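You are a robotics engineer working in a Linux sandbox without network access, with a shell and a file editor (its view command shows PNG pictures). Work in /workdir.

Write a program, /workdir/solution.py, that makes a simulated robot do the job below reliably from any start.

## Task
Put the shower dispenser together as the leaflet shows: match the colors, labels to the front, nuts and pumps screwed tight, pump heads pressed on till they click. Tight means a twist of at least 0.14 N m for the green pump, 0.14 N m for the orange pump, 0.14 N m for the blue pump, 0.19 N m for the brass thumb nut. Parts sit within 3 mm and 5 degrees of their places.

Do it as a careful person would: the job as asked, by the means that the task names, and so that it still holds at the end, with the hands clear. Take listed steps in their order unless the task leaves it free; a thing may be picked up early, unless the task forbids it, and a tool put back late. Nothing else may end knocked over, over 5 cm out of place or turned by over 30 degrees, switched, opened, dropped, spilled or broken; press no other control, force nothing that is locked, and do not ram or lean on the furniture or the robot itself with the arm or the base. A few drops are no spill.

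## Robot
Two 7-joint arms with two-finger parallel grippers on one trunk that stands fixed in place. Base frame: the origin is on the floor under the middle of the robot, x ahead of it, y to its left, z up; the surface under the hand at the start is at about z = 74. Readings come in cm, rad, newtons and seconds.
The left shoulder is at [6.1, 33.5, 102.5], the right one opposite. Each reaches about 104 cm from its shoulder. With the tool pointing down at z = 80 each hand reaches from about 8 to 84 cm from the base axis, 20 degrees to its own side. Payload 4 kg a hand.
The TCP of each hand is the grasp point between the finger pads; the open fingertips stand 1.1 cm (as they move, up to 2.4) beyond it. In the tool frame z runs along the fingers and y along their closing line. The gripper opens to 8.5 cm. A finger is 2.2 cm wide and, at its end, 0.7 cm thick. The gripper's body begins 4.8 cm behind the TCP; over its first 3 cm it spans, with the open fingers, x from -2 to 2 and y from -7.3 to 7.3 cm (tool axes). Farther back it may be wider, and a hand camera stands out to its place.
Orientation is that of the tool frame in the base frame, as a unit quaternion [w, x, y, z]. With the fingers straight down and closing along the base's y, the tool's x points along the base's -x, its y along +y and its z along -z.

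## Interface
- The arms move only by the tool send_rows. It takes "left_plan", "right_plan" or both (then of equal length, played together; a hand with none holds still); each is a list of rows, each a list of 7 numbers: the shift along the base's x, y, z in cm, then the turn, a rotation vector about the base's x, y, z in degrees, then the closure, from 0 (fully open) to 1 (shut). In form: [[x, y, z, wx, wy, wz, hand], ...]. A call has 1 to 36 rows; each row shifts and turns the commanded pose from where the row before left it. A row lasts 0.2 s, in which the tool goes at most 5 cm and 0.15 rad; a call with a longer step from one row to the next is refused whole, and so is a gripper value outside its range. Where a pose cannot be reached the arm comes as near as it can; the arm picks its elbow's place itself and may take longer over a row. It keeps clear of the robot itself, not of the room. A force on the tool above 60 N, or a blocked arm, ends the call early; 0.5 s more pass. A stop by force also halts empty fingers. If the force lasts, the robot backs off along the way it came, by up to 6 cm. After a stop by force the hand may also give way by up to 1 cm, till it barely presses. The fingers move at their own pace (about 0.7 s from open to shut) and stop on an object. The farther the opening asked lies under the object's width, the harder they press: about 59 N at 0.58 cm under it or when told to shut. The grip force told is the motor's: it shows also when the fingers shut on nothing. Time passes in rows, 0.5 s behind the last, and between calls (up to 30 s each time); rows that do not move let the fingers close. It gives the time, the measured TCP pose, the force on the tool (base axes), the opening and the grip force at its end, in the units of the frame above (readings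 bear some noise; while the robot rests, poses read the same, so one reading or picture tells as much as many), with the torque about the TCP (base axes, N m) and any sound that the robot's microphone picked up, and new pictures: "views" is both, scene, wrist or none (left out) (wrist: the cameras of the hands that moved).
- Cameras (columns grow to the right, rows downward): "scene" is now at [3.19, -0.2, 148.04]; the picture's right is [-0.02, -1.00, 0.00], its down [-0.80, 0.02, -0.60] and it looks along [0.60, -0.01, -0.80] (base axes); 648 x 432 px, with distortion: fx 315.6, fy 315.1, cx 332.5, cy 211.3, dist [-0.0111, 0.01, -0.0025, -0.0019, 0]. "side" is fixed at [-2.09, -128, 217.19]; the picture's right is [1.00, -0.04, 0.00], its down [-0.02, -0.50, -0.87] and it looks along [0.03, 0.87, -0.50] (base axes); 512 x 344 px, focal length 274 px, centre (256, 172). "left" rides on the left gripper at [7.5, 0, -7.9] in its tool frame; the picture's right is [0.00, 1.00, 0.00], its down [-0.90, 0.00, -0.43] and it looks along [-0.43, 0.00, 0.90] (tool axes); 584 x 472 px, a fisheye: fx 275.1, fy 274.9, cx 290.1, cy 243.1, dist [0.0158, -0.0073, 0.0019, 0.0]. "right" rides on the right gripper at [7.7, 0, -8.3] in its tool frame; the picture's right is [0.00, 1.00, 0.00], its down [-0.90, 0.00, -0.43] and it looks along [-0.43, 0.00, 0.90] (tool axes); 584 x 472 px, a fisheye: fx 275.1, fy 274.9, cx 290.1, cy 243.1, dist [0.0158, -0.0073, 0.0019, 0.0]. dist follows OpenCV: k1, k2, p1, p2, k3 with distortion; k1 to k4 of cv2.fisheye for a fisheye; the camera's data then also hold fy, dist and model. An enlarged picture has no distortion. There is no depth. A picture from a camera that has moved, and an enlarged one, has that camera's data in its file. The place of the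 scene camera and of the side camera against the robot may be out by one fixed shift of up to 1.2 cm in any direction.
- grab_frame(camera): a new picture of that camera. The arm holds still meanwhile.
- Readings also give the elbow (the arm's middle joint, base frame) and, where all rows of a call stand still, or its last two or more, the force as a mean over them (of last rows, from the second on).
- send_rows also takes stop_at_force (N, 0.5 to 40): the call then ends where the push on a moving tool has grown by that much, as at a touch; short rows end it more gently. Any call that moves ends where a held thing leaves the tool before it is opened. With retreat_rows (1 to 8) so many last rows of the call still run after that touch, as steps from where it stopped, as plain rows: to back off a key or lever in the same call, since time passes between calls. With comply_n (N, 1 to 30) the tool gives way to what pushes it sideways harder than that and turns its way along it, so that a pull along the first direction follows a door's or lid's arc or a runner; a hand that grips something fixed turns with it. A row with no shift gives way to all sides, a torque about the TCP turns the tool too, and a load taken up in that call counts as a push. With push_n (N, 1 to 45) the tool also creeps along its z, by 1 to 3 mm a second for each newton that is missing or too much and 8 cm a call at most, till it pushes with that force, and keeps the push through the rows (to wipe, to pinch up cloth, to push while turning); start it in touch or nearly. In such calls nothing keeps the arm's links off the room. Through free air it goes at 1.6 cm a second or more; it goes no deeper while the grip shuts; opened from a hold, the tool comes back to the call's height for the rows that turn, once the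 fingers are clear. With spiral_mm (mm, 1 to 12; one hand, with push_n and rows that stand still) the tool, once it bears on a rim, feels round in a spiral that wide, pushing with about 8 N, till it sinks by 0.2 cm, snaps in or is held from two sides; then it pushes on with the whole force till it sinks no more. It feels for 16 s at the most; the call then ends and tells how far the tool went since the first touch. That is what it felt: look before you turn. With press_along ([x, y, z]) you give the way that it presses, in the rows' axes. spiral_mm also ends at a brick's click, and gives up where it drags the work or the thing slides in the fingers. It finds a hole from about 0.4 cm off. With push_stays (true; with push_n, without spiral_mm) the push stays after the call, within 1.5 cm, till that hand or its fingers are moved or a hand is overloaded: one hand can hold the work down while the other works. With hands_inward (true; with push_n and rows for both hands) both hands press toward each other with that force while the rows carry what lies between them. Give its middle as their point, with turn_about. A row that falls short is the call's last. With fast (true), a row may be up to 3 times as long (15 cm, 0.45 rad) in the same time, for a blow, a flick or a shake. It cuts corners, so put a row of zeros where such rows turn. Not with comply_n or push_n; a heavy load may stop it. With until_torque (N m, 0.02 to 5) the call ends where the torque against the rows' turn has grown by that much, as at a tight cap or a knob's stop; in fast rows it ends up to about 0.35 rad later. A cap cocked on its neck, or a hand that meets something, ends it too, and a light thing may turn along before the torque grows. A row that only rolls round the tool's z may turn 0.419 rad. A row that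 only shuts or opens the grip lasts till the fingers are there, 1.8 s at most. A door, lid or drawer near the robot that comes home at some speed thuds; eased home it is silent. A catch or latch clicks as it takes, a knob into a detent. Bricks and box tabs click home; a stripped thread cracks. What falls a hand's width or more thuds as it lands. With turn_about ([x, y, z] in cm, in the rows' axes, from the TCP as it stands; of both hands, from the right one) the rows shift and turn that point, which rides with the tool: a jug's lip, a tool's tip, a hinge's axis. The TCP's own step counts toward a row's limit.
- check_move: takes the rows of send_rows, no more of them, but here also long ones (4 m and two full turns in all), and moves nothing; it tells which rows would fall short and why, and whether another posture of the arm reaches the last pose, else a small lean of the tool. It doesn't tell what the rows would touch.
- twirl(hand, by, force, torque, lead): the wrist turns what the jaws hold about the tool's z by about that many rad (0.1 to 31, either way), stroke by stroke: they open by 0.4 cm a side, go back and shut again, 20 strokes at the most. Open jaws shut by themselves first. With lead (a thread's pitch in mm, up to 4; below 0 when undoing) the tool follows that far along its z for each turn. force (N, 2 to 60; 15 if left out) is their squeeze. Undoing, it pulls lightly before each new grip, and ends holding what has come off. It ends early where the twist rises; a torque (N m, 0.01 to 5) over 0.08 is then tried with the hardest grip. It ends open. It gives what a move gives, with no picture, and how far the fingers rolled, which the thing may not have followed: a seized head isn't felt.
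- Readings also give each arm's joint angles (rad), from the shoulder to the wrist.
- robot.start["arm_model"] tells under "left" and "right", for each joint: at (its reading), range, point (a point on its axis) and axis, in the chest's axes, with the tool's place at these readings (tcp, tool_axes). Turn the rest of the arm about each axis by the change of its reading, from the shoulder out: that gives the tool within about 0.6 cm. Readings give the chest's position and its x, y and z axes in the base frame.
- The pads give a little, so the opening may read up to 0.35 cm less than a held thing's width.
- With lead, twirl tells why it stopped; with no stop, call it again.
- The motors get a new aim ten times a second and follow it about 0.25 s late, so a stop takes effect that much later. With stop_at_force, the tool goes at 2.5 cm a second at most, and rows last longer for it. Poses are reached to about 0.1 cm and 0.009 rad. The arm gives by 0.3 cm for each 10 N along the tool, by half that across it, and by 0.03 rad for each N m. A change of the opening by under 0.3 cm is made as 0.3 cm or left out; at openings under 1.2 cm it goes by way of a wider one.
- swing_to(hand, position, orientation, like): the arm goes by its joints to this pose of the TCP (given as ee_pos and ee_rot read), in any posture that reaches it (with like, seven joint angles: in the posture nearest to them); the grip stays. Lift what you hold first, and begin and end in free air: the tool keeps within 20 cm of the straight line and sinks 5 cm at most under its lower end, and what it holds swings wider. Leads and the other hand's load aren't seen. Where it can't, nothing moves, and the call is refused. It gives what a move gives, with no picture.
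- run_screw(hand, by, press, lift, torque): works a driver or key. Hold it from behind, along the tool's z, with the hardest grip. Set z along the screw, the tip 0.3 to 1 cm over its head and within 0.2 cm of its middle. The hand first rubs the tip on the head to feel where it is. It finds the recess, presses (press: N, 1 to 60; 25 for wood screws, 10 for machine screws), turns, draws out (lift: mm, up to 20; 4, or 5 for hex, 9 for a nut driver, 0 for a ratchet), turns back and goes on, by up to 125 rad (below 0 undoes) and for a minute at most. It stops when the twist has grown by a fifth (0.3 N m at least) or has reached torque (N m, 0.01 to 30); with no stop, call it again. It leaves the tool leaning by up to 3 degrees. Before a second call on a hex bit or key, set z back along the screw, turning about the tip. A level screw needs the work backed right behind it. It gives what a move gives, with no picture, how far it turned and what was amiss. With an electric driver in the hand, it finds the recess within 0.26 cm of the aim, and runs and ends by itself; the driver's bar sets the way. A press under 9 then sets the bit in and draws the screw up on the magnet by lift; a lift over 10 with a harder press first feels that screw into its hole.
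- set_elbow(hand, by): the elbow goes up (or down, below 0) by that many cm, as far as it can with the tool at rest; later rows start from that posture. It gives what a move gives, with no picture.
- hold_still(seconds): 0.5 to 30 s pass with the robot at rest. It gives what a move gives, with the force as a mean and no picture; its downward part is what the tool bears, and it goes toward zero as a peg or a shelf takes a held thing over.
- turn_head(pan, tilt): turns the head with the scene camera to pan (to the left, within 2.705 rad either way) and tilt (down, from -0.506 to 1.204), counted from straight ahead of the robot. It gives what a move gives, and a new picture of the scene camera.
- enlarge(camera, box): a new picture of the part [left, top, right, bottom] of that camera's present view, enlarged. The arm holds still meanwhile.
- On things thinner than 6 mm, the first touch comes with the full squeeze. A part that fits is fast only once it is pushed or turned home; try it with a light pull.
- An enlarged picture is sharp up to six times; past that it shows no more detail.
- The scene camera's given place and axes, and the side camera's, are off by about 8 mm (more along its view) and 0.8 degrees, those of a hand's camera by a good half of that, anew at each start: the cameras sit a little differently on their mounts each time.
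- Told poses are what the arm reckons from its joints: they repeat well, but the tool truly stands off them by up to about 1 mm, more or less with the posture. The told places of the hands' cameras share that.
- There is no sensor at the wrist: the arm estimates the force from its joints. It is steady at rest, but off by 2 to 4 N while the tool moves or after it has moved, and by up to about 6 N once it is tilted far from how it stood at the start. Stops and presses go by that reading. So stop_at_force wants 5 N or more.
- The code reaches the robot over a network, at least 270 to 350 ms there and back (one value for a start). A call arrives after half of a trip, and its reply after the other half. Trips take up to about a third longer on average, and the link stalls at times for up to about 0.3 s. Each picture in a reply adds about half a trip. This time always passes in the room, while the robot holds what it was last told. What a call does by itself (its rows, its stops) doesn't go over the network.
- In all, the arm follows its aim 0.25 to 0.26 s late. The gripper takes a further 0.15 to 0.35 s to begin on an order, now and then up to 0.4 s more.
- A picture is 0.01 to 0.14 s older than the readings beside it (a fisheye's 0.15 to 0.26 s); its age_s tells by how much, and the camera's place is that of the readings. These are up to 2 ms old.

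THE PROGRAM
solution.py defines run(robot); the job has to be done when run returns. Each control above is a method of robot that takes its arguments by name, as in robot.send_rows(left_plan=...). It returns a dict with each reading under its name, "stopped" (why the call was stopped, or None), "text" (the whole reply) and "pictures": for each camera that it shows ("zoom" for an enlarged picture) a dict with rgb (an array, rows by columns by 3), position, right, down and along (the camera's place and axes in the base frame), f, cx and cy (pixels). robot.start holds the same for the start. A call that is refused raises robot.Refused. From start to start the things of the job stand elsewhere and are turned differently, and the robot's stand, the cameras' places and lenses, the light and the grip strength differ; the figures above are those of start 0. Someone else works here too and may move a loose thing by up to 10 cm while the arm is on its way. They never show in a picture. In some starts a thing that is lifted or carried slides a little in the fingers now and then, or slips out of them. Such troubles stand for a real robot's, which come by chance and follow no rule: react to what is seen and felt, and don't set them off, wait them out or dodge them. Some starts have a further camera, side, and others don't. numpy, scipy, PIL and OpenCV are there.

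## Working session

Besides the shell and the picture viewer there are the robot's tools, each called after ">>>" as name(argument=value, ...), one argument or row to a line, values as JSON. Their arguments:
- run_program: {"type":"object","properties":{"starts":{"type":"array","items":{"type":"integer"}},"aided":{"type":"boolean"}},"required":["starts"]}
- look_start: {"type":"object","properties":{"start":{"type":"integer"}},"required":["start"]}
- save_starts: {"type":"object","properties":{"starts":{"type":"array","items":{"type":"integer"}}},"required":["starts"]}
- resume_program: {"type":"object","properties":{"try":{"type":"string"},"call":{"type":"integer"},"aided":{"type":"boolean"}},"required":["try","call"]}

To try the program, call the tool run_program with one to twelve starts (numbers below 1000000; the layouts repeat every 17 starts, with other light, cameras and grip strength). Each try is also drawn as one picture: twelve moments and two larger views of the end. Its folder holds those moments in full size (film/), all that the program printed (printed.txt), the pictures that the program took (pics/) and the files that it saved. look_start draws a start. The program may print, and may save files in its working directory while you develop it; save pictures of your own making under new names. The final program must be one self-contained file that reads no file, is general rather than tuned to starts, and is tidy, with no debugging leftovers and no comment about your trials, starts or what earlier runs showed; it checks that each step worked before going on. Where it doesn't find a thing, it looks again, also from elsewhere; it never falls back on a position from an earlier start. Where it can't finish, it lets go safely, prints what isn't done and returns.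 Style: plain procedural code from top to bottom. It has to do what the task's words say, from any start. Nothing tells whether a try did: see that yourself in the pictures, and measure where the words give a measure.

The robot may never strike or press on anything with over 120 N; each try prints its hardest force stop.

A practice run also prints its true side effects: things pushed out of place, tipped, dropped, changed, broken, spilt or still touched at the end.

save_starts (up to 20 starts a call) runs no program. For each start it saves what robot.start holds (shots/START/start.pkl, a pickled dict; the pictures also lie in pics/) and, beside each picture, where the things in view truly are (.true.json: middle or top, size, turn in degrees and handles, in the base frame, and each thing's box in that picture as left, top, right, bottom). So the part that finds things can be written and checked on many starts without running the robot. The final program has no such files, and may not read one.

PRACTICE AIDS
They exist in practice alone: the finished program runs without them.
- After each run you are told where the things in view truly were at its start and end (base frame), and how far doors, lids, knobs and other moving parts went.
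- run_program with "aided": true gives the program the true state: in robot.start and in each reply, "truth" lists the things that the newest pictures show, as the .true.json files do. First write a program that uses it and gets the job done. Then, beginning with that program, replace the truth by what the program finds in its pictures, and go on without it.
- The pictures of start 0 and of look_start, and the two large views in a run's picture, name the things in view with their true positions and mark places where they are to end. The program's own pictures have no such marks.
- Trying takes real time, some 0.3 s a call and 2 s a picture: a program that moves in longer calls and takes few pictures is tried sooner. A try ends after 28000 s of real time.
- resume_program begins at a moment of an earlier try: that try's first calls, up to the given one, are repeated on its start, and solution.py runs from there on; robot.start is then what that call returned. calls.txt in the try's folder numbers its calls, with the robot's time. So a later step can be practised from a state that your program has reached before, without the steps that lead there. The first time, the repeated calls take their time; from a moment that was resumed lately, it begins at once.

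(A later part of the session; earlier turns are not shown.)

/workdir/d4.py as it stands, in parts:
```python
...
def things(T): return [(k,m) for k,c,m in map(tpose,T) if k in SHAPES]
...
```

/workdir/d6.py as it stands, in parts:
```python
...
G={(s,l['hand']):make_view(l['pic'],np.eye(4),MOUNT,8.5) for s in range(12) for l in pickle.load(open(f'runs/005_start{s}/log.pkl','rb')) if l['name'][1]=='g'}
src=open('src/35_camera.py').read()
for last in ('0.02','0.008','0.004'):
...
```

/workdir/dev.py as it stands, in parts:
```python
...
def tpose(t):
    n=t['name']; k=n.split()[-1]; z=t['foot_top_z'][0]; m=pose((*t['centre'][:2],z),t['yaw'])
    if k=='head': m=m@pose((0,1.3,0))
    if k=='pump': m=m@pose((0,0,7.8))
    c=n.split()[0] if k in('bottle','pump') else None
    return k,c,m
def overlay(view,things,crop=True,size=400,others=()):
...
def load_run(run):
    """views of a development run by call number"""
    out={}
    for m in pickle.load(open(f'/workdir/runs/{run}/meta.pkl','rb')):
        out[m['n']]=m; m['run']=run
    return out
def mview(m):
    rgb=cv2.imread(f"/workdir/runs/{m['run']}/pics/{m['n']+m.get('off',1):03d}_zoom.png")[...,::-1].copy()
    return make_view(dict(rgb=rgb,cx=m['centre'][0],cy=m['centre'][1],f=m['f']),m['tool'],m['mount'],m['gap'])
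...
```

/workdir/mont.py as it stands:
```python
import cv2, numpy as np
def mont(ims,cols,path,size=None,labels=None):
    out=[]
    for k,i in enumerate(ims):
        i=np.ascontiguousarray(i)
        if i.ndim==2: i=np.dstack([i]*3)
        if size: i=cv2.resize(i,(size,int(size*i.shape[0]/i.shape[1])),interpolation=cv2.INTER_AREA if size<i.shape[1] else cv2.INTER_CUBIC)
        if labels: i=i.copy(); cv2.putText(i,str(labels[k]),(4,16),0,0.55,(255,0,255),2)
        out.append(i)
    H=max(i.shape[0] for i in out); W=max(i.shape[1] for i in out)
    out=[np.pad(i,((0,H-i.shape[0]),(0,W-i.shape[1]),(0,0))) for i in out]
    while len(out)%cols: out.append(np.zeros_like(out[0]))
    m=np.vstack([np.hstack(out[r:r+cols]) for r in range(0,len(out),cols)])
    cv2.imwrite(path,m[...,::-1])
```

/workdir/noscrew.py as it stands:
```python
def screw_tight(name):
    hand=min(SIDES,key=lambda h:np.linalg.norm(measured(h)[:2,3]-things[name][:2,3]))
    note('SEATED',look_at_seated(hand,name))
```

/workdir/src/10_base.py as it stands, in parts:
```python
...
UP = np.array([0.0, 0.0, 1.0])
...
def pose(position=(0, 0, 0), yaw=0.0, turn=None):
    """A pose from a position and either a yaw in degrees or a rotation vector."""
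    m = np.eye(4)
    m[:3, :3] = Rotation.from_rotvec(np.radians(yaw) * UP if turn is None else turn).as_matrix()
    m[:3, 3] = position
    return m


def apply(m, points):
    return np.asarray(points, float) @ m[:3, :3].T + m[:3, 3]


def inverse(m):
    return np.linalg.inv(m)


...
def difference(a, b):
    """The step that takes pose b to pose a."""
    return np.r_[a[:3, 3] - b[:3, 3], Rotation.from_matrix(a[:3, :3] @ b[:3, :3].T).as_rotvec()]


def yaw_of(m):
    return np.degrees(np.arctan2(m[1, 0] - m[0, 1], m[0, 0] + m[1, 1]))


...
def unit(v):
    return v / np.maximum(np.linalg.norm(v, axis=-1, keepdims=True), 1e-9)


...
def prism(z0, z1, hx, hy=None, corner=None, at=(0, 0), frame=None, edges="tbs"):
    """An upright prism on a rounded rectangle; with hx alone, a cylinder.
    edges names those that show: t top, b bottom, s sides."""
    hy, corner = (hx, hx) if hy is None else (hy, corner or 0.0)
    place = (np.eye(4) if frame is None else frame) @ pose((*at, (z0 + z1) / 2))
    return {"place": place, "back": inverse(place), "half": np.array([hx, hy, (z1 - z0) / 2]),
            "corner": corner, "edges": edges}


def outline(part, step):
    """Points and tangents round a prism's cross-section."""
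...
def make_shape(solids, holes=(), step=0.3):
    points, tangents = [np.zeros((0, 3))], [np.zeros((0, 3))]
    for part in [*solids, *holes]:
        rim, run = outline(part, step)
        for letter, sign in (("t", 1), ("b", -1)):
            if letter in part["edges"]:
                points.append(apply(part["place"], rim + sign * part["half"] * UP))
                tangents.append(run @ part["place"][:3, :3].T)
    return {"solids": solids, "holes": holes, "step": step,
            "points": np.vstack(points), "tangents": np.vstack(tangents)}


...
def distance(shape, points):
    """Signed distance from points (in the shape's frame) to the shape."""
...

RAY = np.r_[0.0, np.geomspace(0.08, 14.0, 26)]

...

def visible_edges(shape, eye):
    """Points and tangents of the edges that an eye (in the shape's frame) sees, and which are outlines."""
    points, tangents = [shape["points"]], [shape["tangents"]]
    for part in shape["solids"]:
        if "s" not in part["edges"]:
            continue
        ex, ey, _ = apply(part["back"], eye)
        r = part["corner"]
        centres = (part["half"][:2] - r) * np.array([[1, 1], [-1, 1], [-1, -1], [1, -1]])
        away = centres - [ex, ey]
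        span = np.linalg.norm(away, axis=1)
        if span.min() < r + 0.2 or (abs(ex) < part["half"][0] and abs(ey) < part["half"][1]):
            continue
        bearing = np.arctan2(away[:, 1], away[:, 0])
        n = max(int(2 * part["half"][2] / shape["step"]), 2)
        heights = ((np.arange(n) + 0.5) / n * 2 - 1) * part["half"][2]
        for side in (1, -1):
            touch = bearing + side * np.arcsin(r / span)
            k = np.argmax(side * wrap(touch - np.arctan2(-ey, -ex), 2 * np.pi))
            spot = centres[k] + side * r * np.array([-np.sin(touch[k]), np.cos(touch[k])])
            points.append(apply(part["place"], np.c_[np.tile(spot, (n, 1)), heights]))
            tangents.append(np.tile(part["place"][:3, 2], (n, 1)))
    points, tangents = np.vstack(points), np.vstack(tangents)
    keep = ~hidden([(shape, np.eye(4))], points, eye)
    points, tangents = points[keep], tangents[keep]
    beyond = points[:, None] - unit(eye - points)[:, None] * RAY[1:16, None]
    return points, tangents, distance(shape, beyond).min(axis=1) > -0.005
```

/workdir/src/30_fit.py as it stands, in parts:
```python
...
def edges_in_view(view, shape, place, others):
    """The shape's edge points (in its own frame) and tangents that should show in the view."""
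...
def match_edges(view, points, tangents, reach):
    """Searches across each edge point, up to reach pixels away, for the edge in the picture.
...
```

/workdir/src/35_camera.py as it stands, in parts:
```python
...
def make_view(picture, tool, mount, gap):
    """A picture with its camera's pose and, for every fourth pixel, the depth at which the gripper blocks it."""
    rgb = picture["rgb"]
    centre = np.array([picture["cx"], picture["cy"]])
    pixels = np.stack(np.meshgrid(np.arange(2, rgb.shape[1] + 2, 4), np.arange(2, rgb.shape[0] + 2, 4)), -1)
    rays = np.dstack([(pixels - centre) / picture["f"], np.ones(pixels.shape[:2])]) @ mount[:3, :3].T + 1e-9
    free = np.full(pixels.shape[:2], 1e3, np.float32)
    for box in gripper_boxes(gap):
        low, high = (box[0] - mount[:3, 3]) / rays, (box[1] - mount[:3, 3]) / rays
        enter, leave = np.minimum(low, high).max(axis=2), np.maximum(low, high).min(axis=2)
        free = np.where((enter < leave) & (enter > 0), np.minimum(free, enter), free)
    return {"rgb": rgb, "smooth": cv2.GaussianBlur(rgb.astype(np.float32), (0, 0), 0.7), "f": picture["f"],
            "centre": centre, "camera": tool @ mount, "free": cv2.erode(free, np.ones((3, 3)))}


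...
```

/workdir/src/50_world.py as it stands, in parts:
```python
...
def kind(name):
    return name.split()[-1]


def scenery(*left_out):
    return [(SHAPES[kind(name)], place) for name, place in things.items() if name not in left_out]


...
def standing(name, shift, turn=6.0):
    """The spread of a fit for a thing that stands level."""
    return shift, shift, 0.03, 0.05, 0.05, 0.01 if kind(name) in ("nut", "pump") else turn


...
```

```bash
cd /workdir; python3 - <<'EOF'
s=open('dev.py').read()
s=s.replace("""    for m in pickle.load(open(f'/workdir/runs/{run}/meta.pkl','rb')):
        out[m['n']]=m; m['run']=run""","""    files=sorted(glob.glob(f'/workdir/runs/{run}/pics/*_zoom.png'),key=lambda p:int(os.path.basename(p).split('_')[0]))
    for m,f in zip(pickle.load(open(f'/workdir/runs/{run}/meta.pkl','rb')),files):
        out[m['n']]=m; m['run']=run; m['file']=f""")
s=s.replace("""f"/workdir/runs/{m['run']}/pics/{m['n']+m.get('off',1):03d}_zoom.png\"""","m['file']")
open('dev.py','w').write(s)
EOF
python3 - <<'EOF'
exec(open('dev.py').read())
R=load_run('010_start25'); R17=load_run('010_start17'); R18=load_run('010_start18')
ims=[];lab=[]
for m in [R[71],R[79],[m for m in R.values() if m['job']=='bar' and m['tag']=='set_down'][0],R18[33]]:
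    v=mview(m); T=[(SHAPES[tpose(t)[0]],tpose(t)[2]) for t in m['truth'] if tpose(t)[0]=='holder']
    L=m['load']; held=(SHAPES[kind(L['name'])],m['tool']@L['inside'])
    ims.append(overlay(v,T+[held],crop=False,others=[held]+[(SHAPES[kind(k)],p) for k,p in m['things'].items() if k not in('holder',L['name'])])); lab.append(m['n'])
mont(ims,2,'pics/a1.png',labels=lab)
print(R[71]['truth'][0], ims[0].shape)
EOF
```

```text
{'name': 'dispenser holder', 'centre': [61.4, -2.1, 80.6], 'size': [25.6, 7.2, 13.2], 'yaw': -85.0, 'tilt': 0, 'foot_top_z': [74.0, 87.2]} (584, 584, 3)
```

View /workdir/pics/a1.png

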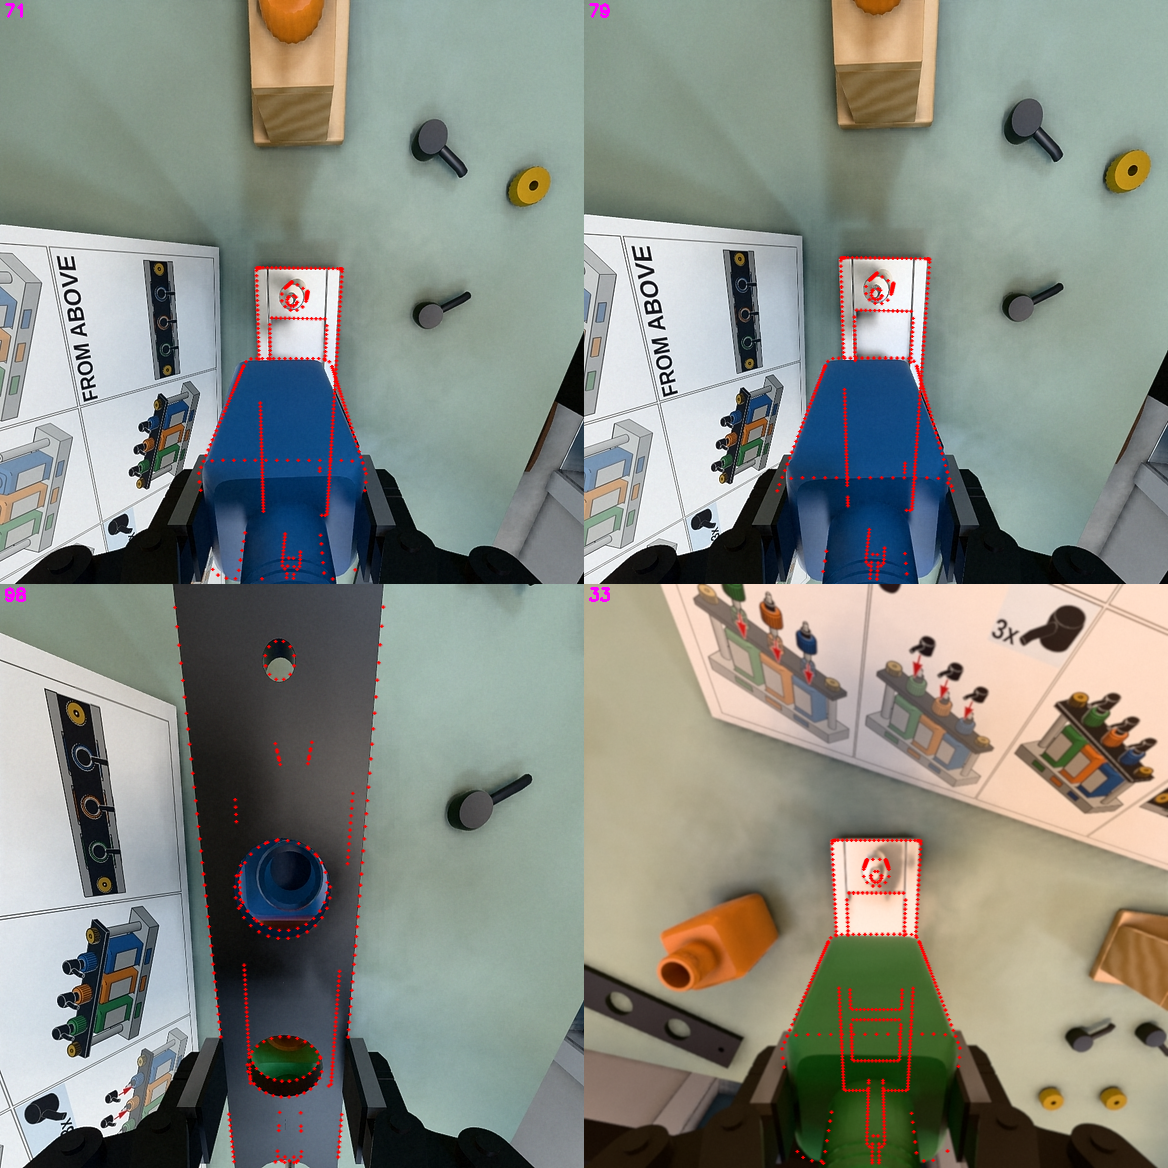

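```bash
cd /workdir; python3 - <<'EOF'
import pickle,numpy as np
from scipy.spatial.transform import Rotation as R
d=pickle.load(open('shots/0/start.pkl','rb')); m=d['arm_model']
for h in m:
    M=m[h]; print(h,M['at'],'\n',M['axis'],'\n',M['point'],M['tcp'],M['tool_axes'])
    def fk(q):
        T=np.eye(4); pts=[]
        for a,p,x,q0 in zip(M['axis'],M['point'],q,M['at']):
            S=np.eye(4); S[:3,:3]=R.from_rotvec(np.array(a)*(x-q0)).as_matrix(); S[:3,3]=p-S[:3,:3]@p
            pts.append((T@np.r_[p,1])[:3]); T=T@S
        return np.round([pts[3],pts[5],(T@np.r_[M['tcp'],1])[:3]],1).tolist(), np.round(T[:3,:3]@np.array(M['tool_axes']).T,2).tolist()
    print(fk([0,0.4,0,1.4,0,1.34,0]))
EOF
cat fake.py | head -120
```

```text
left [0.13055, 0.39741, -0.58608, 1.42541, 0.22044, 1.3837, 2.42164] 
 [[0.0, 0.0, -1.0], [0.1302, 0.9915, 0.0], [0.3838, -0.0504, 0.9221], [0.6141, 0.7596, -0.2141], [0.7379, -0.6489, -0.1855], [0.6604, 0.7509, 0.0007], [0.0009, 0.0002, -1.0]] 
 [[6.0, 33.0, -12.84], [6.07, 33.53, 0.0], [14.23, 33.1, 19.4], [21.91, 31.56, 38.93], [36.9, 17.55, 35.2], [44.7, 10.67, 33.24], [44.71, 10.66, 16.49]] [44.72, 10.66, 2.29] [[-1.0, 0.0014, -0.0009], [0.0014, 1.0, 0.0002], [0.0009, 0.0002, -1.0]]
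([[22.4, 33.5, 38.8], [53.0, 32.9, 31.6], [53.0, 32.9, 0.7]], [[1.0, 0.0, 0.0], [0.0, -1.0, -0.0], [0.0, 0.0, -1.0]])
right [-0.61575, 0.34488, -1.2987, 1.51076, 0.33249, 1.53572, 2.46336] 
 [[0.0, 0.0, 1.0], [0.5775, 0.8164, 0.0], [-0.276, 0.1953, -0.9411], [-0.5848, 0.7429, 0.3257], [-0.7779, -0.6274, 0.0343], [-0.6278, 0.7784, -0.0005], [-0.001, -0.0002, 1.0]] 
 [[6.0, -33.0, -12.84], [5.69, -33.44, 0.0], [11.13, -38.07, 19.8], [16.56, -41.7, 39.81], [32.4, -28.15, 39.3], [40.63, -21.49, 38.94], [40.64, -21.47, 22.19]] [40.65, -21.47, 7.99] [[-1.0, -0.0004, -0.001], [-0.0004, 1.0, 0.0002], [0.001, 0.0002, -1.0]]
([[22.4, -33.5, 38.8], [53.0, -32.9, 31.6], [53.1, -32.9, 0.7]], [[1.0, -0.0, 0.0], [-0.0, -1.0, 0.0], [0.0, -0.0, -1.0]])
from dev import *
import sys, dev
G=vars(dev)
class Fake:
    class Refused(Exception): pass
    def __init__(s,n):
        s.start=pickle.load(open(f'shots/{n}/start.pkl','rb')); s.r={k:v for k,v in s.start.items() if k!='pictures'}
        s.P={h:rd_pose(s.start,h) for h in SIDES}; s.t=0; s.pics=0; s.worst={'slack':(9,''),'room':(9,''),'j7':(0,'')}; s.j={h:s.start[h+'_joint angles'][6] for h in SIDES}; s.job=''
    def reply(s,stop=None,**k):
        r=dict(s.r); s.r=r
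        for h,m in s.P.items():
            q=Rotation.from_matrix(m[:3,:3]).as_quat(); r[h+'_ee_pos']=m[:3,3].tolist(); r[h+'_ee_rot']=[q[3],*q[:3]]
            r[h+'_joint angles']=[0]*6+[s.j[h]]
        r['stopped']=stop; return dict(r,**k)
    def send_rows(s,stop_at_force=None,**k):
        (h,rows),=k.items(); h=h[:-5]; s.t+=0.8; assert 0<len(rows)<=36
        for row in rows:
            assert np.linalg.norm(row[:3])<=5 and np.radians(np.linalg.norm(row[3:6]))<=0.15,row
            s.t+=max(0.2,np.linalg.norm(row[:3])/2.5 if stop_at_force else 0)
            old=s.P[h]; s.P[h]=m=nudge(old,np.r_[row[:3],np.radians(row[3:6])])
            b=[np.arctan2(*(x[:3,3]-shoulder(h))[1::-1]) for x in(old,m)]
            s.j[h]-=SIDES[h]*(np.radians(wrap(yaw_of(m@DOWN)-yaw_of(old@DOWN)))-(b[1]-b[0]))
            load=state['load'].get(h); gap=8.5*(1-row[6])
            if gap==0: gap=HANDLING[kind(s.job)]['width']
            s.r[h+'_finger_gap']=gap
            if np.any(row[:6]):
                names=[n for n in things if n!=s.job]
                c=clearances([m],round(gap,1),scenery(s.job)) if names else [9]
                c=np.array([x+(0.5 if (kind(s.job),n) in(('pump','stand'),('nut','bar'),('pump','bar'),('bar','green bottle'),('bar','orange bottle'),('bar','blue bottle')) else 0) for x,n in zip(c,names or ['']) ]) if s.job else np.array(c)
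                s.worst['slack']=min(s.worst['slack'],(round(slack(h,m),1),s.job)); s.worst['room']=min(s.worst['room'],(round(c.min(),1),s.job+'/'+(names[c.argmin()] if names else '')))
                s.worst['j7']=max(s.worst['j7'],(round(abs(np.degrees(s.j[h]))),s.job))
            if load and stop_at_force==7 and (m@load['inside'])[2,3]<seat(s.job)[2,3]:
                s.P[h]=raised(m,seat(s.job)[2,3]-(m@load['inside'])[2,3]); return s.reply('force')
        s.r[h+'_torque']=[0,0,1.0*(row[6]==1)]
        if load and kind(s.job)=='head' and -0.4<rows[0][2]<-0.01 and not stop_at_force and len(rows)==3:
            s.P[h]=raised(s.P[h],-0.25); return s.reply(heard='snap')
        return s.reply()
    def twirl(s,hand,**k):
        s.P[hand]=raised(s.P[hand],-HOME[kind(s.job)]); return s.reply('tight')
def go(n):
    R=Fake(n); things.clear(); built.clear(); views.clear(); pockets.clear(); mounts.clear(); state['load'].clear()
    T={}; cnt={'nut':['first','second'],'head':list(COLOURS)}
    for k,c,m in map(tpose,truth0(n)): T[(c+' ' if c else cnt[k].pop(0)+' ' if k in cnt else '')+k]=m
    T.setdefault('leaflet',pose((79,0,74),-90))
    def look(hand,box):
        R.pics+=1
        f,c={str(WIDE):(341,(292,407)),str(NEAR):(470,(292,280)),str(HELD):(600,(292,275)),str(FINGERS):(300,(292,0))}[str(box)]
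        return make_view(dict(rgb=np.zeros((584,584,3),np.uint8),f=f,cx=c[0],cy=c[1]),measured(hand),MOUNT,reading(hand,'finger_gap'))
    def find(name): things[name]=T[name]
    pc=G.setdefault('pc0',G['patch_colours'])
    def patch_colours(name,place,patches,least):
        if pc(name,place,patches,least) is None: return None
        front=abs(wrap(yaw_of(place)-yaw_of(T[name] if np.linalg.norm(place[:2,3]-T[name][:2,3])<1 else T['holder'])))<20
        return np.array([[1,1,1],[0,0,0]])*front if len(patches)==2 else np.vstack([HUE_AXES*front,np.zeros(3)])
    pl=G.setdefault('plan0',G['plan']); out=[]
    def plan(name):
        R.job=name; h,hold,a,b=r=pl(name); out.append(f'{name[0]}{kind(name)[:2]}:{h[0]}{lean_of(hold@DOWN):.0f}'); return r
    G.update(look=look,find=find,find_mount=lambda v:(MOUNT,1),fit=lambda sh,st,*a,**k:(st,1),patch_colours=patch_colours,plan=plan)
    t=time.time(); run(R)
    print(n,f'cpu {time.time()-t:.0f} t {R.t:.0f} pics {R.pics}',R.worst,'\n    ',' '.join(out),flush=True)
if __name__=="__main__":
  for n in map(int,sys.argv[1:]): go(n)
```

```bash
cd /workdir; python3 - <<'EOF'
s=open('src/10_base.py').read()
a=s.index("RAY = np.r_"); b=s.index("def visible_edges")
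s=s[:a]+'''def passage(low, high, origins, rays):
    """How far along the rays they enter and leave a box."""
    near, far = (low - origins) / (rays + 1e-9), (high - origins) / (rays + 1e-9)
    return np.maximum(np.minimum(near, far).max(axis=-1), 0), np.maximum(near, far).min(axis=-1)


def hidden(things, points, eye):
    """Which points are hidden from the eye by any of the things, given as (shape, pose)."""
    out = np.zeros(len(points), bool)
    for shape, place in things:
        starts = apply(inverse(place), points)
        rays = apply(inverse(place), eye) - starts
        for part in shape["solids"]:
            enter, leave = passage(-part["half"], part["half"], apply(part["back"], starts), rays @ part["back"][:3, :3].T)
            hit = ~out & (enter < np.minimum(leave, 1))
            if hit.any():
                shares = np.linspace(enter[hit], np.minimum(leave[hit], 1), 11, axis=1)[:, 1:-1, None]
                out[hit] = distance(shape, starts[hit, None] + shares * rays[hit, None]).min(axis=1) < -0.015
    return out


'''+s[b:]
s=s.replace("""    beyond = points[:, None] - unit(eye - points)[:, None] * RAY[1:16, None]
""","""    beyond = points[:, None] - unit(eye - points)[:, None] * np.geomspace(0.08, 1.4, 12)[:, None]
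""")
open('src/10_base.py','w').write(s)
s=open('src/35_camera.py').read()
s=s.replace("""    rays = np.dstack([(pixels - centre) / picture["f"], np.ones(pixels.shape[:2])]) @ mount[:3, :3].T + 1e-9
""","""    rays = np.dstack([(pixels - centre) / picture["f"], np.ones(pixels.shape[:2])]) @ mount[:3, :3].T
""")
s=s.replace("""        low, high = (box[0] - mount[:3, 3]) / rays, (box[1] - mount[:3, 3]) / rays
        enter, leave = np.minimum(low, high).max(axis=2), np.maximum(low, high).min(axis=2)
        free = np.where((enter < leave) & (enter > 0), np.minimum(free, enter), free)
""","""        enter, leave = passage(*box, mount[:3, 3], rays)
        free = np.where(enter < leave, np.minimum(free, enter), free)
""")
open('src/35_camera.py','w').write(s)
EOF
grep -n "RAY" src/*.py; python3 - <<'EOF'
exec(open('/workdir/dev.py').read())
ims=[];lab=[]
for run in ('010_start17','010_start25','010_start18'):
    R=load_run(run)
    for n,m in R.items():
        if m['tag']=='set_down':
            v=mview(m); L=m['load']; things.clear(); things.update(m['things']); things[L['name']]=m['tool']@L['inside']
            t=time.time(); p,sh=fit(SHAPES['holder'],things['holder'],[v],standing('holder',0.3,1.0),0.4,scenery('holder'))
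            T=[tpose(t)[2] for t in m['truth'] if 'holder' in t['name']][0]
            print(run,n,L['name'],round(sh,2),len(edges_in_view(v,SHAPES['holder'],p,scenery('holder'))[0]),np.round(p[:3,3]-T[:3,3],2),round(time.time()-t,2))
        if m['tag']in('take','look_at_seated') and 'bottle' in m['job'] and len(ims)<6:
            v=mview(m); things.clear(); things.update(m['things']); nm=m['job']
            p,sh=fit(SHAPES['bottle'],things[nm],[v],(.5,.5,.3,.05,.05,5),0.4,scenery(nm))
            ims.append(overlay(v,[(SHAPES['bottle'],p)],others=scenery(nm),size=420)); lab.append(f'{n} {sh:.2f}')
mont(ims,3,'/workdir/pics/a1.png',labels=lab)
EOF
```

```text
010_start17 35 green bottle 0.96 297 [ 0.04  0.06 -0.06] 0.06
010_start17 39 green bottle 0.97 301 [ 0.01  0.03 -0.07] 0.06
010_start17 43 green bottle 0.93 302 [-0.03  0.04 -0.08] 0.07
010_start17 47 green bottle 0.95 303 [-0.03  0.02 -0.1 ] 0.07
010_start17 63 orange bottle 0.9 176 [ 0.06  0.02 -0.1 ] 0.06
010_start17 78 blue bottle 0.99 197 [ 0.07  0.02 -0.11] 0.05
010_start17 93 bar 0.0 1 [ 0.07  0.02 -0.11] 0.02
010_start17 143 bar 0.0 1 [ 0.02  0.05 -0.1 ] 0.02
010_start17 171 bar 0.0 0 [ 0.04  0.03 -0.1 ] 0.02
010_start25 35 green bottle 0.94 303 [0.08 0.14 0.02] 0.06
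010_start25 52 orange bottle 0.91 228 [0.05 0.09 0.01] 0.06
010_start25 71 blue bottle 0.91 159 [0.07 0.08 0.01] 0.06
010_start25 75 blue bottle 0.89 174 [0.07 0.12 0.  ] 0.06
010_start25 79 blue bottle 0.93 167 [ 0.04  0.06 -0.01] 0.05
010_start25 83 blue bottle 0.93 166 [ 0.09  0.1  -0.01] 0.06
010_start25 98 bar 0.35 7 [ 0.02  0.07 -0.01] 0.06
010_start25 126 bar 0.0 3 [ 0.01  0.04 -0.  ] 0.02
010_start25 154 bar 0.0 3 [0.03 0.05 0.02] 0.02
010_start25 182 bar 0.0 4 [0.04 0.04 0.05] 0.06
010_start18 33 green bottle 0.93 158 [ 0.05  0.02 -0.07] 0.06
010_start18 37 green bottle 0.88 154 [ 0.1   0.05 -0.07] 0.06
```

View /workdir/pics/a1.png

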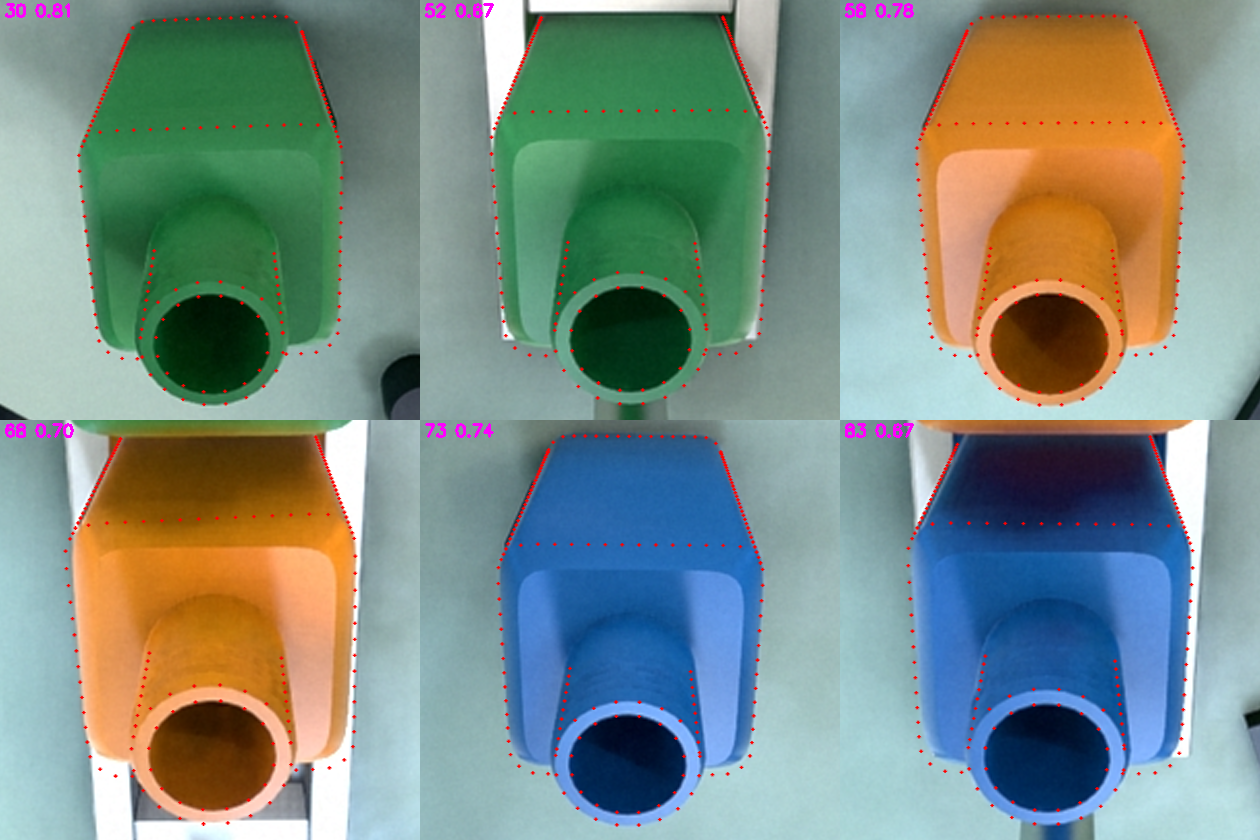

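```bash
cd /workdir; python3 - <<'EOF'
s=open('src/10_base.py').read()
s=s.replace('''    edges names those that show: t top, b bottom, s sides."""''','''    edges names those that show: t top, b bottom, s sides, r a rounded top that shows only as an outline."""''')
s=s.replace('''    points, tangents = [np.zeros((0, 3))], [np.zeros((0, 3))]
    for part in [*solids, *holes]:
        rim, run = outline(part, step)
        for letter, sign in (("t", 1), ("b", -1)):
            if letter in part["edges"]:
                points.append(apply(part["place"], rim + sign * part["half"] * UP))
                tangents.append(run @ part["place"][:3, :3].T)
    return {"solids": solids, "holes": holes, "step": step,
            "points": np.vstack(points), "tangents": np.vstack(tangents)}
''','''    points, tangents, sharp = [], [], []
    for part in [*solids, *holes]:
        rim, run = outline(part, step)
        for letter, sign in (("t", 1), ("r", 1), ("b", -1)):
            if letter in part["edges"]:
                points.append(apply(part["place"], rim + sign * part["half"] * UP))
                tangents.append(run @ part["place"][:3, :3].T)
                sharp += len(rim) * [letter != "r"]
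    return {"solids": solids, "holes": holes, "step": step,
            "points": np.vstack(points), "tangents": np.vstack(tangents), "sharp": np.array(sharp)}
''')
s=s.replace('''    keep = ~hidden([(shape, np.eye(4))], points, eye)
    points, tangents = points[keep], tangents[keep]
    beyond = points[:, None] - unit(eye - points)[:, None] * np.geomspace(0.08, 1.4, 12)[:, None]
    return points, tangents, distance(shape, beyond).min(axis=1) > -0.005
''','''    beyond = points[:, None] - unit(eye - points)[:, None] * np.geomspace(0.08, 1.4, 12)[:, None]
    outer = distance(shape, beyond).min(axis=1) > -0.005
    sharp = np.pad(shape["sharp"], (0, len(points) - len(shape["sharp"])), constant_values=True)
    keep = (sharp | outer) & ~hidden([(shape, np.eye(4))], points, eye)
    return points[keep], tangents[keep], outer[keep]
''')
open('src/10_base.py','w').write(s)
EOF
cat > m7.py <<'EOF'
exec(open('/workdir/dev.py').read())
from scipy.optimize import minimize
D=[]
for run in ('010_start17','010_start25','010_start18'):
    for n,m in load_run(run).items():
        if 'bottle' in m['job'] and m['tag'] in('take','look_at_seated','set_down'):
            nm=m['job']; held=m['tag']=='set_down'
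            if held and run.endswith('25') and nm.startswith('blue'): continue
            v=mview(m); oth=[(SHAPES[kind(k)],p) for k,p in m['things'].items() if k!=nm and k in('holder',) or (k!=nm and 'bottle' in k)]
            p=m['tool']@m['load']['inside'] if held else m['things'][nm].copy()
            if not held: p=pose((*p[:2,3],74.8 if m['tag']!='take' else 74),yaw_of(p))
            D.append((v,p,oth,held,m))
def mk(x):
    z0,z1,c,h,c2,z2,hw,r1,r2=x
    return make_shape([prism(z0,z1,hw,hw,c,edges='rbs'),prism(z1,z2,h,h,c2,edges='t'),prism(z2,13.2,r1,edges='t')],[prism(10,13.2,r2,edges='t')])
x=np.array([0.1,9.35,0.6,2.02,0.5,10,2.4,1.12,0.88])
def res(sh,v,p,oth,PT=None):
    P,T=PT or edges_in_view(v,sh,p,oth); o,s,_=match_edges(v,apply(p,P),T@p[:3,:3].T,4); return o,s
for it in range(5):
    sh=mk(x); sol=[]
    for k,(v,p,oth,held,m) in enumerate(D):
        q,s=fit(sh,p,[v],(0.3,0.05,0.3,0.3,4,0.4) if held else (0.3,0.3,0.03,.05,.05,5),0.3,oth,m['tool'] if held else None); sol.append((q,s))
    print(it,x.round(3),'share',np.mean([s for q,s in sol]).round(3))
    def cost(y):
        sh=mk(y); c=[]
        for (v,p,oth,held,m),(q,_) in zip(D,sol):
            if held: continue
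            o,s=res(sh,v,q,oth); c.append(np.mean(np.minimum(o**2,4)*(s>2.5)+4*(s<=2.5)))
        return np.mean(c)
    for i in range(len(x)):
        if i==5: continue
        ds=np.array([-.1,-.05,-.02,0,.02,.05,.1])*(2 if i in(0,1,2,4) else 0.6); cs=[cost(x+np.eye(len(x))[i]*d) for d in ds]; x[i]+=ds[np.argmin(cs)]
for (v,p,oth,held,m),(q,s) in zip(D,sol):
    if held: print(m['n'],round(s,2),(difference(inverse(m['tool'])@q,m['load']['inside'])*[1,1,1,57,57,57]).round(2), (inverse(m['tool'])@q)[:3,3].round(2))
mont([overlay(v,[(sh,q)],others=oth,size=400) for (v,p,oth,held,m),(q,s) in list(zip(D,sol))[:12:2]],3,'/workdir/pics/a1.png')
EOF
time python3 m7.py
```

```text
0 [ 0.1   9.35  0.6   2.02  0.5  10.    2.4   1.12  0.88] share 0.887
1 [ 0.2    9.35   0.7    2.008  0.6   10.     2.4    1.108  0.892] share 0.922
2 [ 0.24   9.35   0.7    2.008  0.6   10.     2.4    1.108  0.892] share 0.925
3 [ 0.2    9.35   0.7    2.008  0.6   10.     2.4    1.108  0.892] share 0.922
4 [ 0.24   9.35   0.7    2.008  0.6   10.     2.4    1.108  0.892] share 0.925
35 0.97 [-0.03  0.02 -0.01 -0.15 -0.02  0.24] [-0.03  0.02  9.14]
39 0.97 [ 0.14 -0.   -0.26 -0.27  0.96  0.21] [-0.02  0.01  9.13]
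43 0.97 [ 0.15 -0.   -0.31 -0.26  1.08  0.18] [-0.03  0.    9.13]
47 0.97 [ 0.15 -0.   -0.32 -0.27  1.06  0.18] [-0.03 -0.01  9.13]
63 0.98 [ 0.02 -0.01 -0.06  0.07  0.02  0.02] [ 0.02 -0.01  9.08]
78 0.85 [ 0.01 -0.01 -0.02  0.05  0.24 -0.02] [ 0.01 -0.01  9.12]
35 0.78 [-0.02  0.01 -0.05 -0.07 -0.51 -0.07] [-0.02  0.01  9.09]
52 0.96 [ 0.02 -0.03  0.02  0.11  0.09 -0.16] [ 0.02 -0.03  9.16]
33 0.88 [-0.04 -0.02 -0.02 -0.01 -0.18  0.09] [-0.04 -0.02  9.12]
37 0.86 [ 0.15 -0.01 -0.37  0.12  1.06  0.13] [-0.06 -0.02  9.16]
real	0m19.534s
user	0m19.382s
sys	0m0.130s
```

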